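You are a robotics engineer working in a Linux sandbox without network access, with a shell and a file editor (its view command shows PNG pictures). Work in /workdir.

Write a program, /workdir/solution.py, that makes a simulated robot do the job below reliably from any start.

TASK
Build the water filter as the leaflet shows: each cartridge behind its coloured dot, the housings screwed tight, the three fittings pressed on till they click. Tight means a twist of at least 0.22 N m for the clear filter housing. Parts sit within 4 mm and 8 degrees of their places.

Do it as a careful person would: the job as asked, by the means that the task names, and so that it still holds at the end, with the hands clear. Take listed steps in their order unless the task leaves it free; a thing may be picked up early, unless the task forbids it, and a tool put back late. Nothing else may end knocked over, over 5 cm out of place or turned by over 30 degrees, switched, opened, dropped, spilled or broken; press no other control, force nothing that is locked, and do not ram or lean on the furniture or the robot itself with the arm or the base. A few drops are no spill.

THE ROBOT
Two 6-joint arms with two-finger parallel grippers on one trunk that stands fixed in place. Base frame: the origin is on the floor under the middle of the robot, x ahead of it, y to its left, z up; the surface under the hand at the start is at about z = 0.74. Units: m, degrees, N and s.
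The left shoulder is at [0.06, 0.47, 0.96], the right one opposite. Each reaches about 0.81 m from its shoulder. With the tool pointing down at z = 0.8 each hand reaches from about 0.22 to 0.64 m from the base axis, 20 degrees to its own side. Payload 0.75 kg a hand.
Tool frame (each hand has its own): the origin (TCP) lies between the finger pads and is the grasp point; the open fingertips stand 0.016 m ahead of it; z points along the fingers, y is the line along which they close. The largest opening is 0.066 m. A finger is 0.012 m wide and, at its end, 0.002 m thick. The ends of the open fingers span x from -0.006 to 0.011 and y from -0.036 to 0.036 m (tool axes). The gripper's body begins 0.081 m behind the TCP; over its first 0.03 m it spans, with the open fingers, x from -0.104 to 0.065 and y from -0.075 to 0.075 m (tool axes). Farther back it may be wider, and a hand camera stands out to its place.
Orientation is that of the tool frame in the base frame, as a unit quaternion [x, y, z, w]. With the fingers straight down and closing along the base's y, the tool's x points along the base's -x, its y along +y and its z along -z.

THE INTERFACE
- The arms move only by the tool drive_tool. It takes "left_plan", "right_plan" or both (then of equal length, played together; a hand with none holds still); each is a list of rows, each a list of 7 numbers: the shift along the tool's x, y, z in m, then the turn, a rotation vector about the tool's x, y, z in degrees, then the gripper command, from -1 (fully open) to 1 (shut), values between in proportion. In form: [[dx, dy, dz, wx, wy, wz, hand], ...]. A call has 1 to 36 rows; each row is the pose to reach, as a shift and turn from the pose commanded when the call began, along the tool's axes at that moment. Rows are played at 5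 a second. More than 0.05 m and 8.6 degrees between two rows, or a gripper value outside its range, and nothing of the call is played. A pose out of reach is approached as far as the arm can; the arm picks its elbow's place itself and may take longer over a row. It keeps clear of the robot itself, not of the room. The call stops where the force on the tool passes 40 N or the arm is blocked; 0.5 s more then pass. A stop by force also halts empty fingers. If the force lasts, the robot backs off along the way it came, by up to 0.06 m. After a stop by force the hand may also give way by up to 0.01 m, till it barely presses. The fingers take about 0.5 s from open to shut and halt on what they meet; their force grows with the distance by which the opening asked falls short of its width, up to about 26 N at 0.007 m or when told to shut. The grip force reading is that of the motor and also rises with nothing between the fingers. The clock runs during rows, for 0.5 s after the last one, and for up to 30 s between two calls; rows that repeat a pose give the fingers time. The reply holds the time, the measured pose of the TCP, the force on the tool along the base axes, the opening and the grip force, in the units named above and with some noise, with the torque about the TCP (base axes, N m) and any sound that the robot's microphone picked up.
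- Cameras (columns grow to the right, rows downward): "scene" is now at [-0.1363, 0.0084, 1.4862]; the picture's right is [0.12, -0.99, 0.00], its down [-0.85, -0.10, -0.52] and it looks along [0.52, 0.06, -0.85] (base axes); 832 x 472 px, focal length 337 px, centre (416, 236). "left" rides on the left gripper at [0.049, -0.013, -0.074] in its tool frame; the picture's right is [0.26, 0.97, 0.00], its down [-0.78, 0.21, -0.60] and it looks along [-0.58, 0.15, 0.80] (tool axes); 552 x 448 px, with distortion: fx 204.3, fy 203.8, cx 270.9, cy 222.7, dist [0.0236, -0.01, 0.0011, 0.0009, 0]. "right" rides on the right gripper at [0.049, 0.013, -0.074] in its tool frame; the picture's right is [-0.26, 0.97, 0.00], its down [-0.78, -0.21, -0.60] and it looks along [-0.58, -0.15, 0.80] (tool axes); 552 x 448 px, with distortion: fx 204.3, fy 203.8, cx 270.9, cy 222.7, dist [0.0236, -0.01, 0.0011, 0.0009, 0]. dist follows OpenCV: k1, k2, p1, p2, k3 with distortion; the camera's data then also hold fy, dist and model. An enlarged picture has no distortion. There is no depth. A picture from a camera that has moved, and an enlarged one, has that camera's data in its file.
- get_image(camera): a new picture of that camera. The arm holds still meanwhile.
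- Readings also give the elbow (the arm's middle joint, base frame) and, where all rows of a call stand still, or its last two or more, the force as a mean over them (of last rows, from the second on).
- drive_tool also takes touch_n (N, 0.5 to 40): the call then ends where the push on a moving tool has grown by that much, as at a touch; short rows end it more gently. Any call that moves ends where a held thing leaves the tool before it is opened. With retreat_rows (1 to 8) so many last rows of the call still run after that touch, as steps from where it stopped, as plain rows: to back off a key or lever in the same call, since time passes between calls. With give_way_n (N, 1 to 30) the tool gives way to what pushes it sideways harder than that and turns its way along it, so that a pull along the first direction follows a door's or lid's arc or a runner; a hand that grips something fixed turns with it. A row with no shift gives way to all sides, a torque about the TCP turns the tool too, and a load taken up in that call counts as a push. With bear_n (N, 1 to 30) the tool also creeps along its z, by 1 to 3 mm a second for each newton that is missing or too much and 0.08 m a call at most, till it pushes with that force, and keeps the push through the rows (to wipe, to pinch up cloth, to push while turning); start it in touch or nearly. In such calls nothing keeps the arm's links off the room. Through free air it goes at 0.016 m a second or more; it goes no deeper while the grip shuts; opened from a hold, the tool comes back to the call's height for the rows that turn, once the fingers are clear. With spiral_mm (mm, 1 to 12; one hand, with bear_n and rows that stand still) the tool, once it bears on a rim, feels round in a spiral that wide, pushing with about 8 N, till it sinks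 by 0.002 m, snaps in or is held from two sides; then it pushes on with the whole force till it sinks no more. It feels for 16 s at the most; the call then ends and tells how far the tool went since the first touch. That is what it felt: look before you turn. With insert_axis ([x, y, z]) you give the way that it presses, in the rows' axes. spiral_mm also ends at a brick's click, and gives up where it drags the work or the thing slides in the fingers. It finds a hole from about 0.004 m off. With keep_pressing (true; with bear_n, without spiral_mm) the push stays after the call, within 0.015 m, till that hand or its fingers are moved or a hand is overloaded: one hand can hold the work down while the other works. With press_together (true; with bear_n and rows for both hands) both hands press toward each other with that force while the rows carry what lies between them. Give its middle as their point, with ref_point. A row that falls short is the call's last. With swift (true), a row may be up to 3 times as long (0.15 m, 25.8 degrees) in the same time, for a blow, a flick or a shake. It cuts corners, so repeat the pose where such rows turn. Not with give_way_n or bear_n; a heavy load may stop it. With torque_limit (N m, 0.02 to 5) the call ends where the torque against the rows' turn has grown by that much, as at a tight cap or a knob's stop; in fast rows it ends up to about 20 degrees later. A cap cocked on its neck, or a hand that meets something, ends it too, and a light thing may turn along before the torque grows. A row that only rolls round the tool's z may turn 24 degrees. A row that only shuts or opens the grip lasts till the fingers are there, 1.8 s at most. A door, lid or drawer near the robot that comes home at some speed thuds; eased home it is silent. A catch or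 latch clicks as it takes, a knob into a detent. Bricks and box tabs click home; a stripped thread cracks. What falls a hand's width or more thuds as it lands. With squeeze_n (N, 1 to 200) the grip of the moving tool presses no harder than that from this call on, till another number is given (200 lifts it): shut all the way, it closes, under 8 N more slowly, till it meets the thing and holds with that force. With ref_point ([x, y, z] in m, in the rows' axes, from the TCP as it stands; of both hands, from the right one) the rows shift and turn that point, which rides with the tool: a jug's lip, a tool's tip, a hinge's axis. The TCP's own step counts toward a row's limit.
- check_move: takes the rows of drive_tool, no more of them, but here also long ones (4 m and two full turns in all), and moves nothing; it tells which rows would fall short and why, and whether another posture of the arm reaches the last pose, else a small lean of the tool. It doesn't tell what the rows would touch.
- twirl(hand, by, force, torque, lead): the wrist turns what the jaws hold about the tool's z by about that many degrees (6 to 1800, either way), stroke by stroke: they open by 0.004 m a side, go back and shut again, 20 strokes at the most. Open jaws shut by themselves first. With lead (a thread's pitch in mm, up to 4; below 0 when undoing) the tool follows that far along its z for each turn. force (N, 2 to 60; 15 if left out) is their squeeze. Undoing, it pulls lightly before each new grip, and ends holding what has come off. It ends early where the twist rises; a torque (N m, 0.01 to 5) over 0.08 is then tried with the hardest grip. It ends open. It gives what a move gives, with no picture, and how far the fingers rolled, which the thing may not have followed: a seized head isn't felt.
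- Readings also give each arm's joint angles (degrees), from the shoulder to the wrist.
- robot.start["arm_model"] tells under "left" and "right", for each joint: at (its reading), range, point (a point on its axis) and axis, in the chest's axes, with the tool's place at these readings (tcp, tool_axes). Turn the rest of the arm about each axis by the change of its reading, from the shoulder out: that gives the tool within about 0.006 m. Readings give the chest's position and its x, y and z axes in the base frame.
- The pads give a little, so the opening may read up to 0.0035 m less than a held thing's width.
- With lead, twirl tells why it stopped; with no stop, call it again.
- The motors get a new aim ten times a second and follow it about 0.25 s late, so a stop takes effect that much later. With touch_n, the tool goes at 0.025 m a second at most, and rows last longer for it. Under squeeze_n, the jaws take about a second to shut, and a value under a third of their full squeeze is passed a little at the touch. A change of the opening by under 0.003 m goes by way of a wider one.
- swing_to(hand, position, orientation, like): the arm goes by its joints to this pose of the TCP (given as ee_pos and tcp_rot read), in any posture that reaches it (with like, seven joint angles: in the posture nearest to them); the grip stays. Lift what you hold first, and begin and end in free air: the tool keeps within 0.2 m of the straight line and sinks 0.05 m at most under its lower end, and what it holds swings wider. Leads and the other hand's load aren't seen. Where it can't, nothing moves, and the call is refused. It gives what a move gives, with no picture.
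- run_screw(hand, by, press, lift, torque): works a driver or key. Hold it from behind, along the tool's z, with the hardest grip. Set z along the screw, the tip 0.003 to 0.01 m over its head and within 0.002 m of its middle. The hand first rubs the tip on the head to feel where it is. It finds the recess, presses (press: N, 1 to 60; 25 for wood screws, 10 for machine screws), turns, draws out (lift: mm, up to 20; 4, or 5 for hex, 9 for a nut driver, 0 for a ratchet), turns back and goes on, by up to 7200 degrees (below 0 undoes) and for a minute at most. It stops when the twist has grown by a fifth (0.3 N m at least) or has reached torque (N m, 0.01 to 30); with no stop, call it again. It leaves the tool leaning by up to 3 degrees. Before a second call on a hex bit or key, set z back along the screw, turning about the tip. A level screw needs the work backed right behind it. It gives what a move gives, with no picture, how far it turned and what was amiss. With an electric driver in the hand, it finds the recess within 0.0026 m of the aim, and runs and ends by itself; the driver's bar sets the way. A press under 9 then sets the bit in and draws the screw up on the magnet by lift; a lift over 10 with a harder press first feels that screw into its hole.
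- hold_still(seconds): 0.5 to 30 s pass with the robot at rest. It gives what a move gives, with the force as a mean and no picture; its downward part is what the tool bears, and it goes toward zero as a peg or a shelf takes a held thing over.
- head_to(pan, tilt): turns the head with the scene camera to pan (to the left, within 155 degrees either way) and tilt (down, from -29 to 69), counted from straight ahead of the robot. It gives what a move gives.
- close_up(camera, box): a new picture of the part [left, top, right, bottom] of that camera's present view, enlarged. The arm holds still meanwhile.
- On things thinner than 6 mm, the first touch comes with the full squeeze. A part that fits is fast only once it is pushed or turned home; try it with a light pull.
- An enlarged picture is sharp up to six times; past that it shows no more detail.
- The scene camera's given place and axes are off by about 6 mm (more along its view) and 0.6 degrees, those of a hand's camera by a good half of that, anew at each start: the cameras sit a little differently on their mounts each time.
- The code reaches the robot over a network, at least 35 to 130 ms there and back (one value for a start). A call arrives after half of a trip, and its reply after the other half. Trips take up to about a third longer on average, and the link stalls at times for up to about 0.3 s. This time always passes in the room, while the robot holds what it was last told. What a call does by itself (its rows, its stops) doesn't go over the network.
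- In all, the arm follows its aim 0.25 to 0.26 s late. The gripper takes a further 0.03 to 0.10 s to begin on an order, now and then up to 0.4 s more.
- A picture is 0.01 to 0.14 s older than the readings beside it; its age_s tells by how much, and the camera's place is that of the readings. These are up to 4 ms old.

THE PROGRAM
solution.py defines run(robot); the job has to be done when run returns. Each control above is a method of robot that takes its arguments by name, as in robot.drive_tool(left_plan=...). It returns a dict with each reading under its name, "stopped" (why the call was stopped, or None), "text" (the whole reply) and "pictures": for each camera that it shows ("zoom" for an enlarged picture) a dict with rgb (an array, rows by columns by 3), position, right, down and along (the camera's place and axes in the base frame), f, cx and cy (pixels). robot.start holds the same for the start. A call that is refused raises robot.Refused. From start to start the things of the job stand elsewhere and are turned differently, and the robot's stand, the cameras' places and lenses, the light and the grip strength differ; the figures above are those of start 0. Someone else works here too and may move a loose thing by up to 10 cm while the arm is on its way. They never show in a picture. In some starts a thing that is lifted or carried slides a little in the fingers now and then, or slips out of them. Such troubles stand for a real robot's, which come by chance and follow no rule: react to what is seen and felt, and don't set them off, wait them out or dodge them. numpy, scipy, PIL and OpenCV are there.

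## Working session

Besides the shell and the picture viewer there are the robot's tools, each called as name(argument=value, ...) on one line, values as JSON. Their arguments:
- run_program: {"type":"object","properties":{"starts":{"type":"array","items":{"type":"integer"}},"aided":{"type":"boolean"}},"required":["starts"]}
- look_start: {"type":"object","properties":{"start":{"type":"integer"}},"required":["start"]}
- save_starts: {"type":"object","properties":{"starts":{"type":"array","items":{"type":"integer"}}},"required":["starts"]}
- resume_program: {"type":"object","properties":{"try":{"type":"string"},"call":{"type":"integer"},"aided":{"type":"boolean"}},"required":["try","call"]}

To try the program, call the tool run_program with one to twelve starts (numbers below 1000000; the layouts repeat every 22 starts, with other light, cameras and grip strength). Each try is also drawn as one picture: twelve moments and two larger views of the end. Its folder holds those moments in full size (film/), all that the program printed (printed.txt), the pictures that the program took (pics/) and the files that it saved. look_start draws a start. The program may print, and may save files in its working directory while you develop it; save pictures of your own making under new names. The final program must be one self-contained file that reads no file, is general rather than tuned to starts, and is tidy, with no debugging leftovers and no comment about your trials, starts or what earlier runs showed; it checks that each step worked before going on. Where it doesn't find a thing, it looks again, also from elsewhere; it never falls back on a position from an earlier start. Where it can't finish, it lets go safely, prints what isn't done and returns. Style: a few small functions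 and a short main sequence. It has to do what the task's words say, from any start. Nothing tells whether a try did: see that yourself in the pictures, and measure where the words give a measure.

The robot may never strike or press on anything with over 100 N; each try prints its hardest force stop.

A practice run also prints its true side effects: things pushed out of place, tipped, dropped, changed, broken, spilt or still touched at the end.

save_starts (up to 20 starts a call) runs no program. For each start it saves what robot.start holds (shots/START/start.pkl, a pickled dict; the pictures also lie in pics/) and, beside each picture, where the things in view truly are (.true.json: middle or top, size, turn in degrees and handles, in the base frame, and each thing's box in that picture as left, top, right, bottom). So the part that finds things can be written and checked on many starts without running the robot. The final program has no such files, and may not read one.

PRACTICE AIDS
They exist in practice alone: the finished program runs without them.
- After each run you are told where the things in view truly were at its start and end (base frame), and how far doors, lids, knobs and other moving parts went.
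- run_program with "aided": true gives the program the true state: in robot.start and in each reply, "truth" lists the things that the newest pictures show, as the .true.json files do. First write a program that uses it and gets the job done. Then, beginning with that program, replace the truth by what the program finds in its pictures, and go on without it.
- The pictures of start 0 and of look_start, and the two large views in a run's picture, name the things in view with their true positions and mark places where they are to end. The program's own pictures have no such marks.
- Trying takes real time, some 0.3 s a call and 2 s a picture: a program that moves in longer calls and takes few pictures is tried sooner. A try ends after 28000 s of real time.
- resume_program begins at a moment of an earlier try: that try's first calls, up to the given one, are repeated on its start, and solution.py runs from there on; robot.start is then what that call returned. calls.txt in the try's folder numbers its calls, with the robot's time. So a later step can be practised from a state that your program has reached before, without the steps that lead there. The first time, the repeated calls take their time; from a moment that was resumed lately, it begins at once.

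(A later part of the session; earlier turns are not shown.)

```bash
cd /workdir && cat src/20_edges.py src/25_shapes.py src/35_detect.py
```

```text
# ---------------------------------------------------------------- edge models
# An edge model is an array with one row for each point: its place (3), its tangent (3),
# a direction that leads out of the surface there (3), and the contrast expected across it.

ANY, LIGHT, DARK, RED, BLUE, GREEN, BRASS, PALE = range(8)
CONTRAST = np.array([[0, 0, 0], [.33, .33, .33], [-.33, -.33, -.33], [1, -1, 0], [-1, 0, 1],
                     [-1, 1, 0], [0, 0, -.8], [-.7, 0, 1]], np.float32)
ANY_STEP = np.array([0.6, 0, 0, 0, 0, 0.6, 0, 0])


def line_edges(a, b, outward, contrast, step):
    a, b = np.array(a, float), np.array(b, float)
    count = max(int(norm(b - a) / step), 1)
    points = a + (b - a) * (np.arange(count)[:, None] + 0.5) / count
    return np.c_[points, np.tile(np.r_[unit(b - a), outward, contrast], (count, 1))]


def turned_edges(profile, eye, step, at=(0, 0)):
    """The outline of a turned shape. The profile runs from the top down in rows of radius and
    height (mm), contrast as an outline and contrast as an inner crease (None: not looked for)."""
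    r, z = np.array([row[:2] for row in profile]).T / 1000
    eye = eye - (*at, 0)
    bearing, distance = np.arctan2(eye[1], eye[0]), np.hypot(*eye[:2])
    count = max(int(2 * np.pi * abs(r).max() / step), 12)
    angle = bearing + np.arange(count) * 2 * np.pi / count
    radial, around = [np.c_[np.cos(a), np.sin(a), 0 * a] for a in (angle, angle + np.pi / 2)]
    out, up = -np.diff(z), np.diff(r)
    facing = out[:, None] * (radial @ eye - r[:-1, None]) + (up * (eye[2] - z[:-1]))[:, None] > 0
    facing = np.vstack([np.full(count, eye[2] > z[0]), facing, np.full(count, eye[2] < z[-1])])
    edges = [np.zeros((0, 10))]
    for k, (_, _, outline, crease) in enumerate(profile):
        for seen, contrast in ((facing[k] != facing[k + 1], outline), (facing[k] & facing[k + 1], crease)):
            if contrast is not None:
                edges.append(np.c_[radial * r[k] + (0, 0, z[k]), around, radial, np.full(count, contrast)][seen])
        if k + 1 < len(r) and out[k] > step / 2 and outline is not None:
            cosine = (r[k] - up[k] * (eye[2] - z[k]) / out[k]) / distance
            for a in (bearing + np.arccos(cosine) * np.array([1, -1]) if abs(cosine) < 1 else ()):
                u = np.array([np.cos(a), np.sin(a), 0])
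                edges.append(line_edges(u * r[k] + (0, 0, z[k]), u * r[k + 1] + (0, 0, z[k + 1]), u, outline, step))
    return np.vstack(edges) + np.r_[at, np.zeros(8)]


def moved_edges(model, T, eye):
    """The edges of a model whose own frame lies at T."""
    edges = model(apply(inv(T), eye))
    return np.c_[apply(T, edges[:, :3]), edges[:, 3:6] @ T[:3, :3].T, edges[:, 6:9] @ T[:3, :3].T, edges[:, 9]]


def tube_edges(path, radius, contrast, eye, step):
    """The outline of a tube that bends in the x-z plane, with that of its open end."""
    end = frame(path[-1], (0, np.arctan2(*(path[-1] - path[-2])[::2]), 0))
    rim = [(radius * 1000, 0, contrast, None), (radius * 1000, -0.01, None, None)]
    edges = [moved_edges(lambda eye: turned_edges(rim, eye, step), end, eye)]
    for a, b in zip(path, path[1:]):
        side = unit(np.cross(b - a, eye - a))
        edges += [line_edges(a + u * radius, b + u * radius, u, contrast, step) for u in (side, -side)]
    return np.vstack(edges)


def base_edges(eye, step):
    edges = [turned_edges(shape, eye, step, at) for at in BOSSES for shape in (BOSS, PEG)]
    edges += [turned_edges(STUB, eye, step * 0.6, at) for at in STUBS.values()]
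    for axis, side in ((0, 1), (0, -1), (1, 1), (1, -1)):
        outward, along = side * np.eye(3)[axis], np.eye(3)[1 - axis] * (SLAB[1 - axis] - 0.006)
        beyond = eye @ outward - SLAB[axis]
        if beyond < 0:
            over_bevel = eye[2] - SLAB[2] > -beyond
            middle = outward * (SLAB[axis] - BEVEL * (not over_bevel)) + (0, 0, SLAB[2] - BEVEL * over_bevel)
            edges.append(line_edges(middle - along, middle + along, outward, LIGHT, step * 1.5))
    edges = np.vstack(edges)
    solid = [(*at, *size) for at in BOSSES for size in ((0.0208, 0.028, 0.0427), (0.004, 0.043, 0.054))]
    return edges[~hidden_by(edges[:, :3], eye, solid)]


def finger_edges(width):
    edges = []
    for side in (1, -1):
        near, far, root, near_back, shoulder = (FINGER + (0, width / 2, 0)) * (1, side, 1)
        edges += [line_edges(near, far, (0, -side, 0), DARK, 0.001),
                  line_edges(far, (far + root) / 2, (0, -side, 0), DARK, 0.0015),
                  line_edges(near_back, shoulder, (0, side, 0), DARK, 0.002)]
    return np.vstack(edges)
class Shape:
    """A kind of part: turned profiles and bent tubes about its upright axis, and where it is gripped (mm)."""

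    def __init__(self, name, colour, profiles, grip_height, grip_width, tubes=()):
        self.name, self.colour, self.profiles = name, colour, profiles
        self.upright, self.lie, self.round = self, np.eye(4), not tubes
        self.grip_height, self.grip_width = grip_height / 1000, grip_width / 1000
        self.tubes = [(np.insert(path, 1, 0, axis=1) / 1000, radius / 1000, contrast) for path, radius, contrast in tubes]
        rims = np.array([row[:2] for profile in profiles for row in profile]) / 1000
        self.radius = rims[:, 0].max()
        self.solids = np.array([(0, 0, self.radius, 0, rims[:, 1].max())] + [
            (x, 0, radius, z - radius, z + radius) for path, radius, _ in self.tubes for a, b in zip(path, path[1:])
            for x, _, z in np.linspace(a, b, int(norm(b - a) / 0.009) + 2)[1:]])
        self.height = self.solids[:, 4].max()
        self.skin = np.outer(np.linspace(0.1, 0.9, 7), UP * rims[:, 1].max())
        self.hull = np.array([(x + r * np.cos(a), r * np.sin(a), z) for x, _, r, *ends in self.solids for z in ends
                              for a in np.arange(0, 2 * np.pi, np.pi / 6 if r > 0.008 else np.pi / 2)])

    def cylinders(self, pose):
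        return placed(self.solids, pose)

    def yaws(self, step):
        return radians(np.arange(0, 1 if self.round else 360, step))

    def leeway(self, mm, lean, turn):
        """A spread of its pose; a turn does not show on a round part."""
        return deviations(np.array(mm), np.array([lean, lean, turn * (not self.round)]))

    def edges(self, eye, step):
        edges = np.vstack([turned_edges(profile, eye, step) for profile in self.profiles]
                          + [tube_edges(*tube, eye, step) for tube in self.tubes])
        core = [np.array([0, 0, r - 1, z_low, z - 1]) / 1000 for profile in self.profiles
                for (r, z, *_), (_, z_low, *_) in zip(profile, profile[1:]) if z - z_low > 8]
        return edges[~hidden_by(edges[:, :3], eye, core)]


class Fallen(Shape):
    """A part on its side or on its head, a quarter turn from the shape it is righted to. Its frame lies on the table
    under its grip; the grip is given by its place on the part (x, z), its height and its width (mm)."""

    def __init__(self, righted, pitch, roll, grip, grip_height, grip_width):
        self.righted, self.upright, self.tubes = righted, righted.upright, []
        self.name, self.colour = "fallen " + self.upright.name, righted.colour
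        self.grip_height, self.grip_width = grip_height / 1000, grip_width / 1000
        self.round, self.radius = self.upright.round and pitch == 180, min(self.upright.radius, self.grip_height)
        self.lie = (frame(UP * self.grip_height, (0, -radians(pitch), 0)) @ frame(rotvec=UP * radians(roll))
                    @ frame(np.insert(grip, 1, 0) / -1000))
        balls = np.array([(x, 0, z, r) for x, _, r, bottom, top in self.upright.solids
                          for z in np.linspace(bottom, top, 2 * int((top - bottom) / (r + 0.002)) + 3)[1::2]])
        self.hull = apply(self.lie, self.upright.hull)
        self.height = self.hull[:, 2].max()
        (x, y, z), r = apply(self.lie, balls[:, :3]).T, balls[:, 3]
        top = np.minimum(z + r, self.height)
        self.solids = np.c_[x, y, r, 0 * z, top]
        self.skin = np.vstack([np.c_[x, y + side * r, (z + top) / 2][:6] for side in (-0.65, 0.65)])

    def righting(self, spin):
        """The frame of the righted shape in its own; one that is round may be tipped over any side."""
        return frame(rotvec=UP * spin) @ self.lie @ inv(self.righted.lie)

    def edges(self, eye, step):
        return moved_edges(partial(self.upright.edges, step=step), self.lie, eye)


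def outline(contrast, *corners):
    return [(*corner, contrast, None) for corner in corners]


def cartridge(name, colour, contrast):
    nub = outline(ANY if contrast == ANY else LIGHT, (4.2, 101), (5.7, 100)) + [(5.7, 95.5, None, None)]
    return Shape(name + " cartridge", colour, [nub, outline(contrast, (16.7, 94.4), (17.5, 92.9), (17.5, 0))], 60, 34.6)


WHITE = Colour(0.34, 0.328, 0.03, 0.8, 0.5)
RING = Shape("ring", Colour(0.59, 0.17, 0.08, 0.5, 0.8), [outline(RED, (28.35, 6), (28.95, 5.4), (28.95, 0.6), (28.35, 0)),
                                                          outline(RED, (-24.6, 6), (-24, 5.4), (-24, 0.6), (-24.6, 0))], 3, 58)
BEADS = np.array([(0.0265 * np.cos(a), 0.0265 * np.sin(a), 0.003, 0, 0.006) for a in np.arange(30) * np.pi / 15])
RING.skin = BEADS[::3, :3] + 0.001 * UP
CARTRIDGES = [cartridge("white", WHITE, ANY), cartridge("black", Colour(0.34, 0.33, 0.06, 0.2, 0.55), DARK),
              cartridge("green", Colour(0.24, 0.33, 0.05, 0.38, 0.7), GREEN)]
CAP = Shape("end piece", Colour(0.19, 0.51, 0.1, 0.55, 0.8), [outline(BLUE, (11.5, 12), (14, 9.5), (14, 0))], 7, 28)
HOUSING = Shape("housing", Colour(0.32, 0.35, 0.04, 0.75, 0.8),
                [outline(PALE, (24.4, 125), (27.8, 121.8)) + [(27.8, 17, None, None)], [(28.7, 17, ANY, ANY), (28.7, 0, ANY, None)]], 94, 55.5)
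ELBOW = Shape("elbow", Colour(0.327, 0.345, 0.04, 0.45, 0.7), [[(8.5, 30, ANY, None), (10.5, 28, ANY, ANY), (10.5, 0, ANY, None)]], 16, 21,
              [([(11, 21.5), (21.9, 21.5)], 6.3, ANY), ([(22.1, 21.5), (25.4, 21.5)], 5.2, BLUE)])
KNOB = Shape("knob", Colour(0.58, 0.2, 0.125, 0.6, 0.8), [outline(RED, (9.4, 20.1), (12.6, 16.7), (12.6, 0))], 12, 25)
SPOUT = Shape("spout", Colour(0.35, 0.32, 0.09, 0.5, 2), [[(9.5, 24.3, ANY, ANY), (15, 19.5, ANY, ANY), (15, 0, ANY, None)]], 80, 8,
              [([(0, 26), (0, 112), (2.5, 122), (12.5, 132), (27, 136), (39.5, 135.5), (49.5, 132.5), (55, 123), (56, 102)], 4, ANY)])
CAP_ON_EDGE, KNOB_ON_EDGE = Fallen(CAP, 90, 0, (0, 5.5), 14, 28), Fallen(KNOB, 90, 0, (0, 9), 12.6, 25)
ELBOWS_ON_SIDE = [Fallen(ELBOW, 90, roll, (7.5, 21.5), 9, 35.9) for roll in (102, -102)]
FALLEN = [*(Fallen(kind, 90, 0, (0, 47), 17.5, 34.6) for kind in CARTRIDGES), Fallen(HOUSING, 90, 0, (0, 62), 28.3, 55.5),
          CAP_ON_EDGE, Fallen(CAP_ON_EDGE, 180, 0, (0, 5.5), 6.5, 28), Fallen(KNOB_ON_EDGE, 180, 0, (0, 9), 11, 25),
          *ELBOWS_ON_SIDE, Fallen(ELBOWS_ON_SIDE[0], 180, 90, (7.5, 21.5), 8.5, 35.9),
          *(Fallen(SPOUT, 95, roll, (0, 45), 13, 8) for roll in (92.5, -92.5))]
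EASIEST_FIRST = [*CARTRIDGES[:0:-1], CAP, KNOB, HOUSING, CARTRIDGES[0], RING, ELBOW, SPOUT]

# The filter base, in its own frame: x to the back, y to the left, z up from the table.
SLAB, BEVEL = (0.060, 0.125, 0.028), 0.0034
BOSSES = [(0.022, 0.083), (0.022, 0.0), (0.022, -0.083)]
STUBS = {"elbow": (-0.042, 0.1), "knob": (-0.042, -0.04), "spout": (-0.042, -0.1)}
DOTS = np.array([[(-0.06, y + 0.0215 + side, 0.014) for side in (-0.002, 0, 0.002)] for _, y in BOSSES])
DOT_COLOURS = [Colour(0.36, 0.31, 0.05, 0.55, 0.5), Colour(0.4, 0.26, 0.2, 0.09, 0.6), Colour(0.28, 0.3, 0.04, 0.27, 0.6)]
BOSS = [(21.3, 43, ANY, None), (23, 41.2, ANY, None), (23, 33.5, None, None), (22.7, 28, None, None)]
PEG = [(4.2, 55, LIGHT, None), (5.9, 53.5, ANY, None), (5.9, 44, None, None), (5.9, 43, None, None)]
STUB = outline(BRASS, (2.6, 39.1), (4.25, 37.7), (4.25, 28))
BASE = Shape("base", Colour(0.33, 0.33, 0.3, 1, 3), [BOSS], 0, 0)
BASE.edges, BASE.hull = base_edges, np.array([(x, y, z) for x in (-1, 1) for y in (-1, 1) for z in (0, 2)]) * SLAB
BASE.skin = np.array([(-0.022, y, SLAB[2]) for y in np.linspace(-0.11, 0.11, 12)])
BASE.solids = np.array([(*at, *size) for at in BOSSES for size in ((0.023, 0, 0.043), (0.006, 0, 0.055))]
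                       + [(*at, 0.005, 0, 0.04) for at in STUBS.values()])

# The hand, in the tool's frame; a finger's y counts from its inner face.
FINGER = np.array([[8.15, 0, 16], [-1.6, 0, 16], [-20.35, 5.4, -35], [8.15, 2.16, 16], [14.5, 15.3, -15]]) / 1000
FINGER_HULL = np.array([[9, -1, 17], [-2.5, -1, 17], [9, 3.5, 17], [-2.5, 3.5, 17], [-30, 6, -60], [27, 6, -60],
                        [16, 17, -15], [26, 40, -50], [-26, 40, -50]]) / 1000
PINCH = np.array([0.0035, 0, 0.0115])
HAND_BOXES = np.array([[-35, 35, -75, 75, -111, -81], [35, 65, -33, 33, -100, -70], [-104, -35, -25, 25, -125, -81],
                       [-40, 40, -40, 40, -220, -111]]) / 1000



# ---------------------------------------------------------------- finding things on the table

def visible_edges(picture, shape, blockers):
    """The shape's edge model for this picture, less what upright cylinders hide."""
    def model(eye, pose):
        edges = shape.edges(eye, np.clip(5 * norm(eye) / picture.focal, 0.0007, 0.003))
        return edges[~hidden_by(apply(pose, edges[:, :3]), picture.pose[:3, 3], blockers)]
    return model


def outline_merits(picture, edges, pose, spots):
    """How well each edge point shows with the pose shifted to each spot."""
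    pixels = picture.project(apply(pose, edges[:, :3]) + (spots - pose[:3, 3])[:, None])
    return picture.agreement(pixels, picture.normals(edges, pose), edges[:, 9].astype(int), 1.5)


def spot_merits(picture, shape, spots, yaw):
    """How well the shape's colour and the outline of its body show at each spot."""
    likeness = picture.likeness(spots[:, None] + apply(frame(rotvec=UP * yaw), shape.skin), shape.colour).mean(1)
    merit, tiles = np.sqrt(likeness), np.round(spots[:, :2] / 0.09) @ (1, 1000)
    for tile in np.unique(tiles[likeness > 0.25]):
        these = (tiles == tile) & (likeness > 0.25)
        middle = frame(spots[these].mean(0), UP * yaw)
        edges = shape.edges(apply(inv(middle), picture.pose[:3, 3]), 0.004)
        body = edges[norm(edges[:, :2], axis=1) < shape.radius + 0.001] if shape.tubes else edges
        merit[these] *= outline_merits(picture, body, middle, spots[these]).mean(1)
    return merit * (likeness > 0.25)


def likely_spots(picture, shape, spots, count, yaws):
    return peaks(spots, np.max([spot_merits(picture, shape, spots, yaw) for yaw in yaws], 0), 0.012, count, 0.1) if len(spots) else []


def aligned(picture, shape, spot, yaws):
    """The pose near a spot that explains the most edges in the picture."""
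    near, merits = spot + np.mgrid[-4:5, -4:5, :1].reshape(3, -1).T * 0.001, []
    for yaw in yaws:
        pose = frame(spot, UP * yaw)
        eye = apply(inv(pose), picture.pose[:3, 3])
        edges = shape.edges(eye, 0.002)
        cells = picture.project(apply(pose, edges[:, :3])) / picture.focal * norm(eye) // 0.003
        distinct = np.unique(cells, axis=0, return_index=True)[1]
        merits.append((outline_merits(picture, edges[distinct], pose, near) - 0.2).sum(1))
    turn, shift = np.unravel_index(np.argmax(merits), np.shape(merits))
    return frame(near[shift], UP * yaws[turn])


def right_way_round(picture, shape, pose):
    """From -1 to 1: whether the part's nearer end shows a dark socket if it is the foot, and none if it is the top."""
    body, (_, _, radius, _, top) = pose @ shape.lie, shape.upright.solids[0]
    from_top = unit(apply(inv(body), picture.pose[:3, 3]) - UP * top / 2)[2]
    middle, face = [picture.colour_at(apply(body, CIRCLE * r + UP * top * (from_top > 0))).sum() + TOE for r in (0.002, 0.72 * radius)]
    return np.tanh(5 * (0.25 - np.log(face / middle))) * np.tanh(3 * from_top) * (shape.upright is not HOUSING)


def judge(picture, shape, pose, blockers):
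    """How sure it is that the shape rests about there, its best pose, and how it ranks among the ways that the part may rest."""
    spread = np.diag(deviations(np.array([2, 2, 1]), np.array([0.7, 0.7, 4])))
    found = refine(picture, visible_edges(picture, shape, blockers), pose, spread, np.zeros(6), (4, 3, 2.5))
    skin = apply(found.pose, shape.skin)
    seen = ~hidden_by(skin, picture.pose[:3, 3], blockers)
    sureness = found.quality * np.sqrt(picture.likeness(skin[None], shape.colour)[0] @ seen / max(seen.sum(), 0.6 * len(skin)))
    credence = sureness * (1 + 0.25 * right_way_round(picture, shape, found.pose) + 0.1 * (shape is shape.upright))
    return Sighting(sureness, frame((*found.pose[:2, 3], TABLE), UP * yaw_of(found.pose)), shape, credence)


def examine(picture, shape, spot, blockers):
    """Sightings of the shape near a spot: the best if it stands, one for each way that it may point if it has fallen."""
    sectors = np.array_split(shape.yaws(5), 1 if shape.round or shape is shape.upright else 8)
    return [judge(picture, shape, aligned(picture, shape, spot, yaws), blockers) for yaws in sectors]
```

```bash
cd /workdir && cat src/30_picture.py dev/h.py mk.sh dev/mocks.sh dev/ed.py dev/pf.py; ls runs | tail -30
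```

```text
# ---------------------------------------------------------------- pictures

def camera_pose(data):
    axes = np.array([data["right"], data["down"], data["along"]]).T
    return frame(data["position"], Rotation.from_matrix(axes).as_rotvec())


class Picture:
    """An undistorted picture, its camera's pose, and a mask of the pixels that may be used."""

    def __init__(self, data, pose, white=None):
        self.rgb, self.pose, self.white = data["rgb"].astype(np.float32), pose, white
        self.tones = 110 * np.log(self.rgb + TOE)
        self.focal, self.centre = data["f"], np.array([data["cx"], data["cy"]])
        self.usable = np.zeros(self.rgb.shape[:2], np.uint8)
        self.usable[4:-4, 4:-4] = 1
        self.slopes = {}

    def project(self, points):
        local = apply(inv(self.pose), points)
        return local[..., :2] / np.maximum(local[..., 2:], 0.005) * self.focal + self.centre

    def hide(self, points):
        hull = cv2.convexHull(self.project(points).clip(-3000, 3000).astype(np.int32))
        cv2.fillConvexPoly(self.usable, hull, 0)

    def colour_at(self, points):
        return np.median(sample(self.rgb, self.project(points)[None])[0], axis=0)

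    def likeness(self, points, colour):
        """How like that colour the picture is at each point (hypotheses by points), from 0 to 1."""
        pixels = self.project(points)
        rgb = sample(self.rgb, pixels) / self.white + 0.01
        shares = rgb[..., ::2] / rgb.sum(-1, keepdims=True)
        off = ((shares - (colour.red, colour.blue)) ** 2).sum(-1) / colour.hue_spread ** 2
        return np.exp(-off / 2 - (np.log(rgb.mean(-1) / colour.light) / colour.light_spread) ** 2 / 2) * sample(self.usable, pixels)

    def normals(self, edges, pose):
        points = apply(pose, edges[:, :3])
        tangent, outward = [self.project(points + 1e-4 * edges[:, k:k + 3] @ pose[:3, :3].T) - self.project(points) for k in (3, 6)]
        normals = unit(tangent)[:, ::-1] * (1, -1)
        return normals * np.where((normals * outward).sum(1) < 0, -1, 1)[:, None]

    def slope(self, contrast, blur):
        """The gradient of the colour that marks this contrast, as the height of a step."""
        if (contrast, blur) not in self.slopes:
            grey = cv2.GaussianBlur(self.tones @ CONTRAST[contrast], (0, 0), blur)
            both = np.dstack([cv2.Sobel(grey, -1, 1, 0), cv2.Sobel(grey, -1, 0, 1)])
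            self.slopes[contrast, blur] = both * (-0.3 * blur) * self.usable[..., None]
        return self.slopes[contrast, blur]

    def agreement(self, pixels, normals, contrasts, blur):
        """How well the picture shows an edge at each pixel (hypotheses by points), from 0 to 1."""
        result = np.zeros(pixels.shape[:2], np.float32)
        normals = np.broadcast_to(normals, pixels.shape)
        for contrast in np.unique(contrasts):
            these = contrasts == contrast
            for channel in [contrast] if contrast != ANY else [LIGHT, PALE]:
                g, n = sample(self.slope(channel, blur), pixels[:, these]), normals[:, these]
                across = g[..., 0] * n[..., 0] + g[..., 1] * n[..., 1]
                across = (np.abs(across) if contrast == ANY else across) - np.abs(g[..., 0] * n[..., 1] - g[..., 1] * n[..., 0])
                result[:, these] = np.maximum(result[:, these], across / (np.abs(across) + FAINT))
        return result

    def nearest_edges(self, pixels, normals, contrasts, reach):
        """For each point the way along its normal to the likeliest edge, and that edge's strength."""
        way = np.arange(-reach - 3, reach + 3.1, 0.5)
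        lines = pixels[:, None] + way[:, None] * normals[:, None]
        colours = sum(sample(self.tones, lines + k * normals[:, None, ::-1] * (1, -1)) for k in (-2, 0, 2)) / 3
        change = -gaussian_filter1d(colours, 2.0, axis=1, order=1) * 6
        height = (np.einsum("nkc,nc->nk", change, CONTRAST[contrasts]) + norm(change, axis=2) * ANY_STEP[contrasts, None])[:, 5:-5]
        peak = (height[:, 1:-1] >= height[:, :-2]) & (height[:, 1:-1] > height[:, 2:]) & (height[:, 1:-1] > 0)
        merit = peak * np.sqrt(height[:, 1:-1].clip(0)) * np.exp(-(way[6:-6] / reach) ** 2)
        best = merit.argmax(1)
        a, b, c = [height[np.arange(len(best)), best + k] for k in range(3)]
        found = merit.max(1) > 0
        return (way[6:-6][best] + 0.25 * (a - c) / np.minimum(a - 2 * b + c, -1e-6)) * found, found * b / (abs(b) + FAINT)


def sample(image, pixels):
    pixels = pixels.astype(np.float32)
    return np.concatenate([cv2.remap(image, part, None, cv2.INTER_LINEAR)
                           for part in np.array_split(pixels, len(pixels) // 30000 + 1)])


def linearise(picture, model, pose, spread):
    """A model's usable edge points in the picture, and how they move with each unknown."""
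    edges = model(apply(inv(pose), picture.pose[:3, 3]), pose)
    points = apply(pose, edges[:, :3])
    keep = sample(picture.usable, picture.project(points)[None])[0] > 0 if len(points) else []
    edges, points = edges[keep], points[keep]
    pixels = picture.project(points)
    shifts = (spread[:3].T[:, None] + np.cross(spread[3:].T[:, None], edges[:, :3])) @ pose[:3, :3].T
    return pixels, picture.normals(edges, pose), edges[:, 9].astype(int), (picture.project(points + 1e-3 * shifts) - pixels) * 1e3


def search(picture, pixels, normals, contrasts, motion):
    """A few likely values of the unknowns, found by trying many, from blurred to sharp."""
    random, size = np.random.default_rng(0), len(motion)
    stiffness = np.einsum("anc,bnc->ab", motion, motion) / len(pixels)
    trials = random.normal(size=(4000, size)) * 1.2
    widest = np.sqrt(np.linalg.eigvalsh(stiffness)[-1])
    for blur in [b for b in (8, 4, 2) if b < widest / 2.5] + [1.2]:
        step = cholesky(inv(stiffness / (1.2 * blur) ** 2 + 2 * np.eye(size)))
        for _ in range(2):
            places = pixels + np.tensordot(trials, motion, 1)
            merit = picture.agreement(places, normals, contrasts, blur).mean(1) - 0.004 * (trials ** 2).sum(1)
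            best, left = [], trials[np.argsort(-merit)[:400]]
            while len(left) and len(best) < 12:
                best.append(left[0])
                left = left[(((left - left[0]) @ stiffness) * (left - left[0])).sum(1) > (0.8 * blur) ** 2]
            trials = np.vstack([best, np.repeat(best, 60, 0) + random.normal(size=(60 * len(best), size)) @ step.T * 0.6])
    return best[:4]


def refine(picture, model, pose, spread, x, reaches=(5, 4, 3, 2, 2)):
    """The fit nearest to the unknowns x, by drawing the model's points to the picture's edges."""
    for reach in reaches:
        pixels, normals, contrasts, motion = linearise(picture, model, twisted(pose, spread @ x), spread)
        if len(pixels) < 15:
            return Fit(pose, x, np.eye(len(x)), 0.0, 0)
        offset, strength = picture.nearest_edges(pixels, normals, contrasts, reach)
        slope, step = np.einsum("knc,nc->nk", motion, normals), 0 * x
        leeway = np.hypot(reach / 3, FACETS * picture.focal / norm((pose - picture.pose)[:3, 3]))
        for _ in range(4):
            weight = strength / (1 + ((offset - slope @ step) / leeway) ** 2) ** 2
            information = slope.T @ (slope * weight[:, None]) / EDGE_NOISE ** 2 + np.eye(len(x))
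            step = np.linalg.solve(information, slope.T @ (weight * offset) / EDGE_NOISE ** 2 - x)
        x = x + step
    return Fit(twisted(pose, spread @ x), x, inv(information), weight.mean(), len(weight))


def fit(picture, model, pose, spread):
    """Fit an edge model whose pose may be off by twists of spread @ (unit normal unknowns)."""
    pixels, normals, contrasts, motion = linearise(picture, model, pose, spread)
    some = slice(None, None, len(pixels) // 250 + 1)
    guesses = search(picture, pixels[some], normals[some], contrasts[some], motion[:, some]) if len(pixels) >= 15 else []
    return max([refine(picture, model, pose, spread, x) for x in guesses or [np.zeros(spread.shape[1])]],
               key=lambda found: found.quality * min(found.count / max(len(pixels), 1), 1) - 0.004 * norm(found.unknowns) ** 2)

# ---- experiment helpers
import pickle, time
from PIL import Image
np.set_printoptions(precision=2, suppress=True, linewidth=170)
def mm(v): return np.round(np.array(v) * ([1000] * 3 + [57.3] * 3)[:len(v)], 1)
def draw(pic, model, pose, name):
    px, n, c, _ = linearise(pic, model, pose, np.eye(6)[:, :1]); im = pic.rgb.copy(); im[pic.usable == 0] *= 0.8; im[pic.usable == 0, 2] += 30
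    im = im.clip(0, 255).astype(np.uint8)
    if len(px):
        o, s = pic.nearest_edges(px, n, c, 2)
        for p, oo, ss in zip(px, o, s): cv2.circle(im, tuple(np.round(p).astype(int).tolist()), 1, (0, 220, 0) if abs(oo) < 1 and ss > .3 else (255, 0, 255), -1)
    Image.fromarray(im).save(name, quality=88)
def extra(r): return [l[:250] for l in r['text'].split('\n') if not l.startswith(('clock', 'left_', 'right_', 'chest', 'head pan', 'left joints', 'right joints', 'truth'))]
import traceback, base64, zlib
FILE = []; FITS = []; MOVES = []; N = [0, 0, 0]; LAST = {}
def log(*a):
    if not FILE: FILE.append(open('log.txt', 'w'))
    print('#%d' % N[1], *a, file=FILE[0], flush=True)
def brief(a, tag=''):
    r = a.reply; log(tag, 't%.0f' % r['clock'], mm(a.pose()[:3, 3]), 'F', r[a.side + '_force'], 'M', r[a.side + '_moment'], 'w', a.width, extra(r))
class Spy:
    def __init__(s, robot): s.robot = robot; s.start = robot.start; s.Refused = robot.Refused
    def __getattr__(s, name):
        def call(**kw):
            if N[1] > CAP_CALLS: raise KeyboardInterrupt
            N[1] += 1; r = getattr(s.robot, name)(**kw); LAST['r'] = r
            if kw.get('camera') == 'scene' and 'truth' in r: LAST['truth'] = r['truth']
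            e = [l for l in extra(r) if not l.startswith('stops so far')]
            if e and name not in ('close_up', 'get_image'): log('   ', name, [l.replace('; the commanded pose is now the measured one', ' C=M').replace('approached as far as the arm can', '').replace('it sank and bears again, or is held from two sides', 'sank')[:150] for l in e])
            return r
        return call
_fit = fit
def fit(picture, model, pose, spread):
    f = _fit(picture, model, pose, spread); LAST['f'] = f, spread; return f
_observe = Bench.observe
def observe(self, camera, picture, body, model):
    before = body.pose(); ok = _observe(self, camera, picture, body, model); f, spread = LAST['f']; N[0] += 1
    name = body.shape.name if hasattr(body, 'shape') else 'fingers'
    draw(picture, model, f.pose, 'fit%03d_%s.jpg' % (N[0], name.replace(' ', '_')))
    FITS.append(dict(n=N[0], call=N[1], name=name, cam=picture.pose, f=picture.focal, c=picture.centre, usable=np.packbits(picture.usable), prior=before, pose=f.pose, spread=spread, q=f.quality, count=f.count, camera=camera.name, hand=camera.arm.pose() if camera.arm else None))
    log('  fit%d' % N[0], camera.name, name, 'OK' if ok else 'BAD', 'q%.2f' % f.quality, 'n%d' % f.count, 'chi%.1f' % norm(f.unknowns), mm(difference(f.pose, before)))
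    return ok
Bench.observe = observe
_lower = Arm.lower
def lower(self, pose, point=PINCH, tolerance=0.015, back=UP):
    n = N[1]
    try: _lower(self, pose, point, tolerance, back)
    finally:
        miss = apply(self.pose(), point) - apply(pose, point)
        MOVES.append(dict(call=N[1], n=N[1] - n, miss=miss, tol=tolerance, angles=self.angles))
        if N[1] - n > 8: log('  lower x%d' % (N[1] - n), mm(miss), np.degrees(self.angles).round(), 'lead', mm(self.lead.ravel()), 'F', self.force)
Arm.lower = lower
def dump(): pickle.dump((FITS, MOVES), open('log.pkl', 'wb'))
def truth_text(T, names, every=False): return [(t['name'][:5], *t['centre'], t['yaw'], t['tilt']) for t in T if any(n in t['name'] for n in names) and (every or t['foot_top_z'][0] > 0.745 or t['tilt'] or 'base' in t['name'])]
def show(robot, *names):
    if 'truth' in LAST: log('  truth', truth_text(robot.get_image(camera='scene')['truth'], names))
def hook(name, before=None, after=None, owner=None):
    old = getattr(owner, name) if owner else globals()[name]
    def new(*a, **k):
        if before: before(*a)
        r = old(*a, **k)
        if after: after(r, *a)
        return r
    setattr(owner, name, new) if owner else globals().__setitem__(name, new)
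def print(*a, **k):
    import builtins; builtins.print(*a, **k)
    if 'file' not in k: log('PRINT', *a)
def logged(name):
    old = globals()[name]
    def new(*a):
        t = time.time(); r = old(*a); LAST[name] = r, time.time() - t; return r
    globals()[name] = new
_cheapest = cheapest
def plan_after(r, b, parts, seat=None):
    cost, g, part, goal = r; c = b.tool_costs(g.arm, part, grasp_poses(part.foot(), part.shape, [g.azimuth], [g.tilt])[0], 0.05)[0]
    log('PLAN', part.shape.name, 'direct' if goal is seat else 'RELAY %s %s yaw %.0f' % ('RIGHT' * (goal.shape is not part.shape), mm(goal.at), np.degrees(goal.yaw)), g.arm.side, np.degrees(g[1:]).round(), mm(part.foot()), 'pick cost %.1f of %.1f' % (c, cost))
hook('plan', after=plan_after); hook('plan_righting', after=plan_after)
hook('pick', after=lambda r, b, p, g: log('in hand', mm(apply(p.local(), (0, 0, p.shape.grip_height))), g.arm.width))
def bear_before(a, force, *r):
    for p in LAST['b'].held(a): log('  bear', force, 'foot in base', mm(apply(inv(LAST['b'].base.pose()), p.pose()[:3, 3])), 'tool yaw %.0f' % np.degrees(yaw_of(inv(LAST['b'].base.pose()) @ a.pose())), 'slid', mm(difference(p.local(), p.anchor)))
def bear_after(r, a, force, *x):
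    for p in LAST['b'].held(a): log('  sunk', mm(apply(inv(LAST['b'].base.pose()), p.pose()[:3, 3])), a.force, a.width)
hook('bear', bear_before, bear_after, Arm)
def las_after(r, b, p, seat, scope):
    T = inv(b.base.pose()) @ p.pose(); log('  seen', mm(T[:3, 3]), 'lean', np.degrees(T[:2, 2]).round(1))
def swing_before(a, angles): LAST['low'] = a.pose()[2, 3]
def swing_after(r, a, angles):
    for p in LAST['b'].held(a): log('  carried', p.shape.name, 'foot at %.0f' % (1000 * (p.pose()[2, 3] - TABLE)), 'sag %.0f' % (1000 * (a.command - a.reading)[2, 3]))
hook('swing', swing_before, swing_after, Arm)
hook('look_at_seat', after=las_after)
hook('put', before=lambda p, anchor, spread, carrier=None: carrier and p.anchor is not None and log('  sits', mm(difference(p.local(), anchor))), owner=Thing)
hook('forget', before=lambda p: log('FORGET', p.shape.name, mm(p.pose()[:3, 3])), owner=Thing)
hook('judge', after=lambda r, pic, sh, pose, bl: (r[0] < 0.32 and sh is sh.upright or pic.focal > 1100 and r[0] > 0.22) and log('  judge', sh.name, '%.2f/%.2f' % (r[0], r[3]), mm(r[1][:2, 3]), '%.0f' % np.degrees(yaw_of(r[1])), 'f%d' % pic.focal))
hook('plan_strokes', after=lambda r, b, *h: log('STROKES', r[0].side, np.degrees(r[1]).round(), np.degrees(r[2][[0, -1]]).round()))
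def stroke_after(r, a, axis, angle):
    LAST['turn'] = LAST.get('turn', 0) + np.degrees(r[0]); T = truth_text(a.robot.get_image(camera='scene')['truth'], ['housing', 'base']) if 'truth' in LAST and WATCH else ''
    log('  stroke %.0f sum %.0f' % (np.degrees(r[0]), LAST['turn']), bool(r[1]), T and [t[1:] for t in T if t[0] == 'water' or norm(np.array(t[1:3]) - axis[:2]) < .03])
hook('stroke', after=stroke_after)
hook('cartridge_order', before=lambda b: log('DOTS', *b.dots))
CAP_CALLS = 1400; WATCH = False; STATE = None; DONE = []
def save_state(b):
    things = [b.base] + b.parts; owners = things + b.arms
    start = dict(b.start0, pictures={k: dict(v, rgb=np.zeros(v['rgb'].shape, np.uint8)) for k, v in b.start0['pictures'].items()}, truth=None)
    s = dict(start=start, mean=b.belief.mean, cov=b.belief.covariance, done=list(DONE), origin=b.origin, dots=b.dots, call=N[1],
             things=[(t.anchor, owners.index(t.carrier) if t.carrier else None, t.seated, t.sureness) for t in things], arms=[(a.lead, a.opening, a.command) for a in b.arms],
             cams=[(c.given, c.white, dict(c.lens, rgb=np.zeros(c.lens['rgb'].shape, np.uint8))) for c in [b.head] + [a.camera for a in b.arms]])
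    open('state%02d_call%d.txt' % (len(DONE), N[1]), 'w').write('STATE = %r\n' % base64.b64encode(zlib.compress(pickle.dumps(s))))
def restore(robot):
    s = pickle.loads(zlib.decompress(base64.b64decode(STATE))); now = robot.start; robot.start = s['start']; b = Bench(robot); things = [b.base] + b.parts; owners = things + b.arms
    for a, v in zip(b.arms, s['arms']): a.read(now); a.lead, a.opening, a.command = v
    b.belief.mean, b.belief.covariance, b.origin, b.dots = s['mean'], s['cov'], s['origin'], s['dots']
    for t, (anchor, k, seated, sure) in zip(things, s['things']): t.anchor, t.carrier, t.seated, t.sureness = anchor, None if k is None else owners[k], seated, sure
    for c, v in zip([b.head] + [a.camera for a in b.arms], s['cams']): c.given, c.white, c.lens = v
    LAST['skip'] = s['done']; N[1] = s['call']; return b
_persist = persist
def persist(b, step, what):
    if len(DONE) < len(LAST.get('skip', [])): DONE.append(LAST['skip'][len(DONE)]); return DONE[-1] is not None and b.parts[DONE[-1]]
    if len(DONE) >= STOP: raise Setback('dev stop')
    save_state(b); LAST['turn'] = 0; log('STEP', len(DONE), 'install' if step is install else 'screw', what.shape.name, 'real %.0f s' % (time.time() - LAST['t0']))
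    r = _persist(b, step, what)
    DONE.append(r and b.parts.index(r)); dump(); show(b.robot, what.shape.name, 'base'); return r
STOP = 99
def init_after(r, b, robot): LAST['b'] = b; b.start0 = robot.start
hook('__init__', after=init_after, owner=Bench)
_run = run
def run(robot):
    LAST['t0'] = time.time()
    try:
        if STATE:
            b = restore(Spy(robot))
            try: build(b)
            except Setback as e: print('Not done:', e)
            recover(b)
        else: _run(Spy(robot))
    except KeyboardInterrupt: log('PRINT call cap')
    except Exception: log(traceback.format_exc()); raise
    finally: dump(); log('END real %.0f s' % (time.time() - LAST['t0']), 'began %.0f' % (LAST['t0'] % 100000), 'cpu %.0f' % time.process_time())
#!/bin/sh
cat src/*.py dev/h.py "$@" > solution.py && python3 -m py_compile solution.py
#!/bin/bash
# dev/mocks.sh starts... : planner summary on the mock
printf '%s\n' "$@" | xargs -P2 -I{} sh -c 'OMP_NUM_THREADS=1 python3 dev/mock.py {} fast > /tmp/mock{}.out 2>&1'
for s in "$@"; do echo "$s: $(grep -E 'PLAN|PRINT|Error' /tmp/mock$s/log.txt | sed -E 's/^#[0-9]+ //; s/PLAN (....)[a-z ]* direct (.)[a-z]* \[ *([0-9]+)\. +([0-9]+)\..* of ([0-9]+).*/\1:\2\3,\4=\5/; s/PLAN (....)[a-z ]* RELAY.*\] (l|r)(eft|ight) .* of ([0-9]+).*/\1>\2\4/' | tr '\n' ' ')"; done
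def sub(f,a,b):
    f=__import__('glob').glob('/workdir/src/%s*.py'%f)[0] if f.isdigit() else f
    s=open(f).read(); assert s.count(a)==1,(f,a,s.count(a)); open(f,'w').write(s.replace(a,b))
def between(f,a,b,new):
    f=__import__('glob').glob('/workdir/src/%s*.py'%f)[0] if f.isdigit() else f
    s=open(f).read(); i=s.index(a); j=s.index(b,i) if b else len(s); open(f,'w').write(s[:i]+new+s[j:])
exec(open('dev/sv.py').read())
INDEX={}
def picfile(run,f):
    if run not in INDEX:
        P=[(int(os.path.basename(j).split('_')[0]),j[:-5]+'.png',json.load(open(j))) for j in glob.glob(run+'/pics/*_zoom.json')]; D={}
        for n,p,d in P: D.setdefault(round(d['f']),[]).append((n,p,d))
        same=lambda f:[(n,p) for k in (-1,0,1) for n,p,d in D.get(round(f['f'])+k,[]) if abs(d['f']-f['f'])<.06 and abs(d['cx']-f['c'][0])<.06 and abs(d['cy']-f['c'][1])<.06 and norm(np.array(d['position'])-f['cam'][:3,3])<.06]
        U=np.array([(g['call'],same(g)[0][0]-g['call']) for g in fitlist(run) if len(same(g))==1]); INDEX[run]=same,U
    same,U=INDEX[run]; want=f['call']+U[np.abs(U[:,0]-f['call']-.4).argmin(),1]
    c=[(abs(n-want),p) for n,p in same(f)]
    return min(c)[1] if c else None
def picof(run,f):
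    p=picfile(run,f)
    if p is None: return None
    pic=Picture(loadpic(p),f['cam']); pic.usable=np.unpackbits(f['usable'])[:pic.usable.size].reshape(pic.usable.shape); return pic
def fitlist(run): return pickle.load(open(run+'/log.pkl','rb'))[0]
def fits(pattern,name,keep=lambda f:True,most=999):
    L=[(run,f) for run in sorted(glob.glob(pattern)) for f in fitlist(run) if name in f['name'] and keep(f)]
    L=[(picof(run,f),f) for run,f in L[::len(L)//most+1]]; return [v for v in L if v[0]]
def crop(pic,sh,T,size=330):
    im=draw(pic,visible_edges(pic,sh,[]),T,None,2); px=(pic.project(apply(T,sh.hull))*2).clip(0,np.array(im.shape[1::-1])); c=(px.min(0)+px.max(0))/2; w=np.ptp(px,axis=0).max()*1.1
    return cv2.resize(cv2.getRectSubPix(im,(int(w),int(w)),tuple(c.tolist())),(size,size),interpolation=cv2.INTER_AREA)
def sheet(ims,cols=5,name='/tmp/a.jpg'):
    ims=ims+[0*ims[0]]*(-len(ims)%cols); Image.fromarray(np.vstack([np.hstack(ims[k:k+cols]) for k in range(0,len(ims),cols)])).save(name,quality=90)
027_start9
028_start44
028_start45
028_start46
028_start48
028_start51
028_start55
028_start56
028_start62
029_start66
029_start67
029_start68
029_start70
029_start73
029_start75
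029_start77
029_start84
030_start0
031_start100
031_start104
031_start105
031_start106
031_start20
031_start21
031_start88
031_start89
031_start91
031_start92
031_start95
031_start99
```

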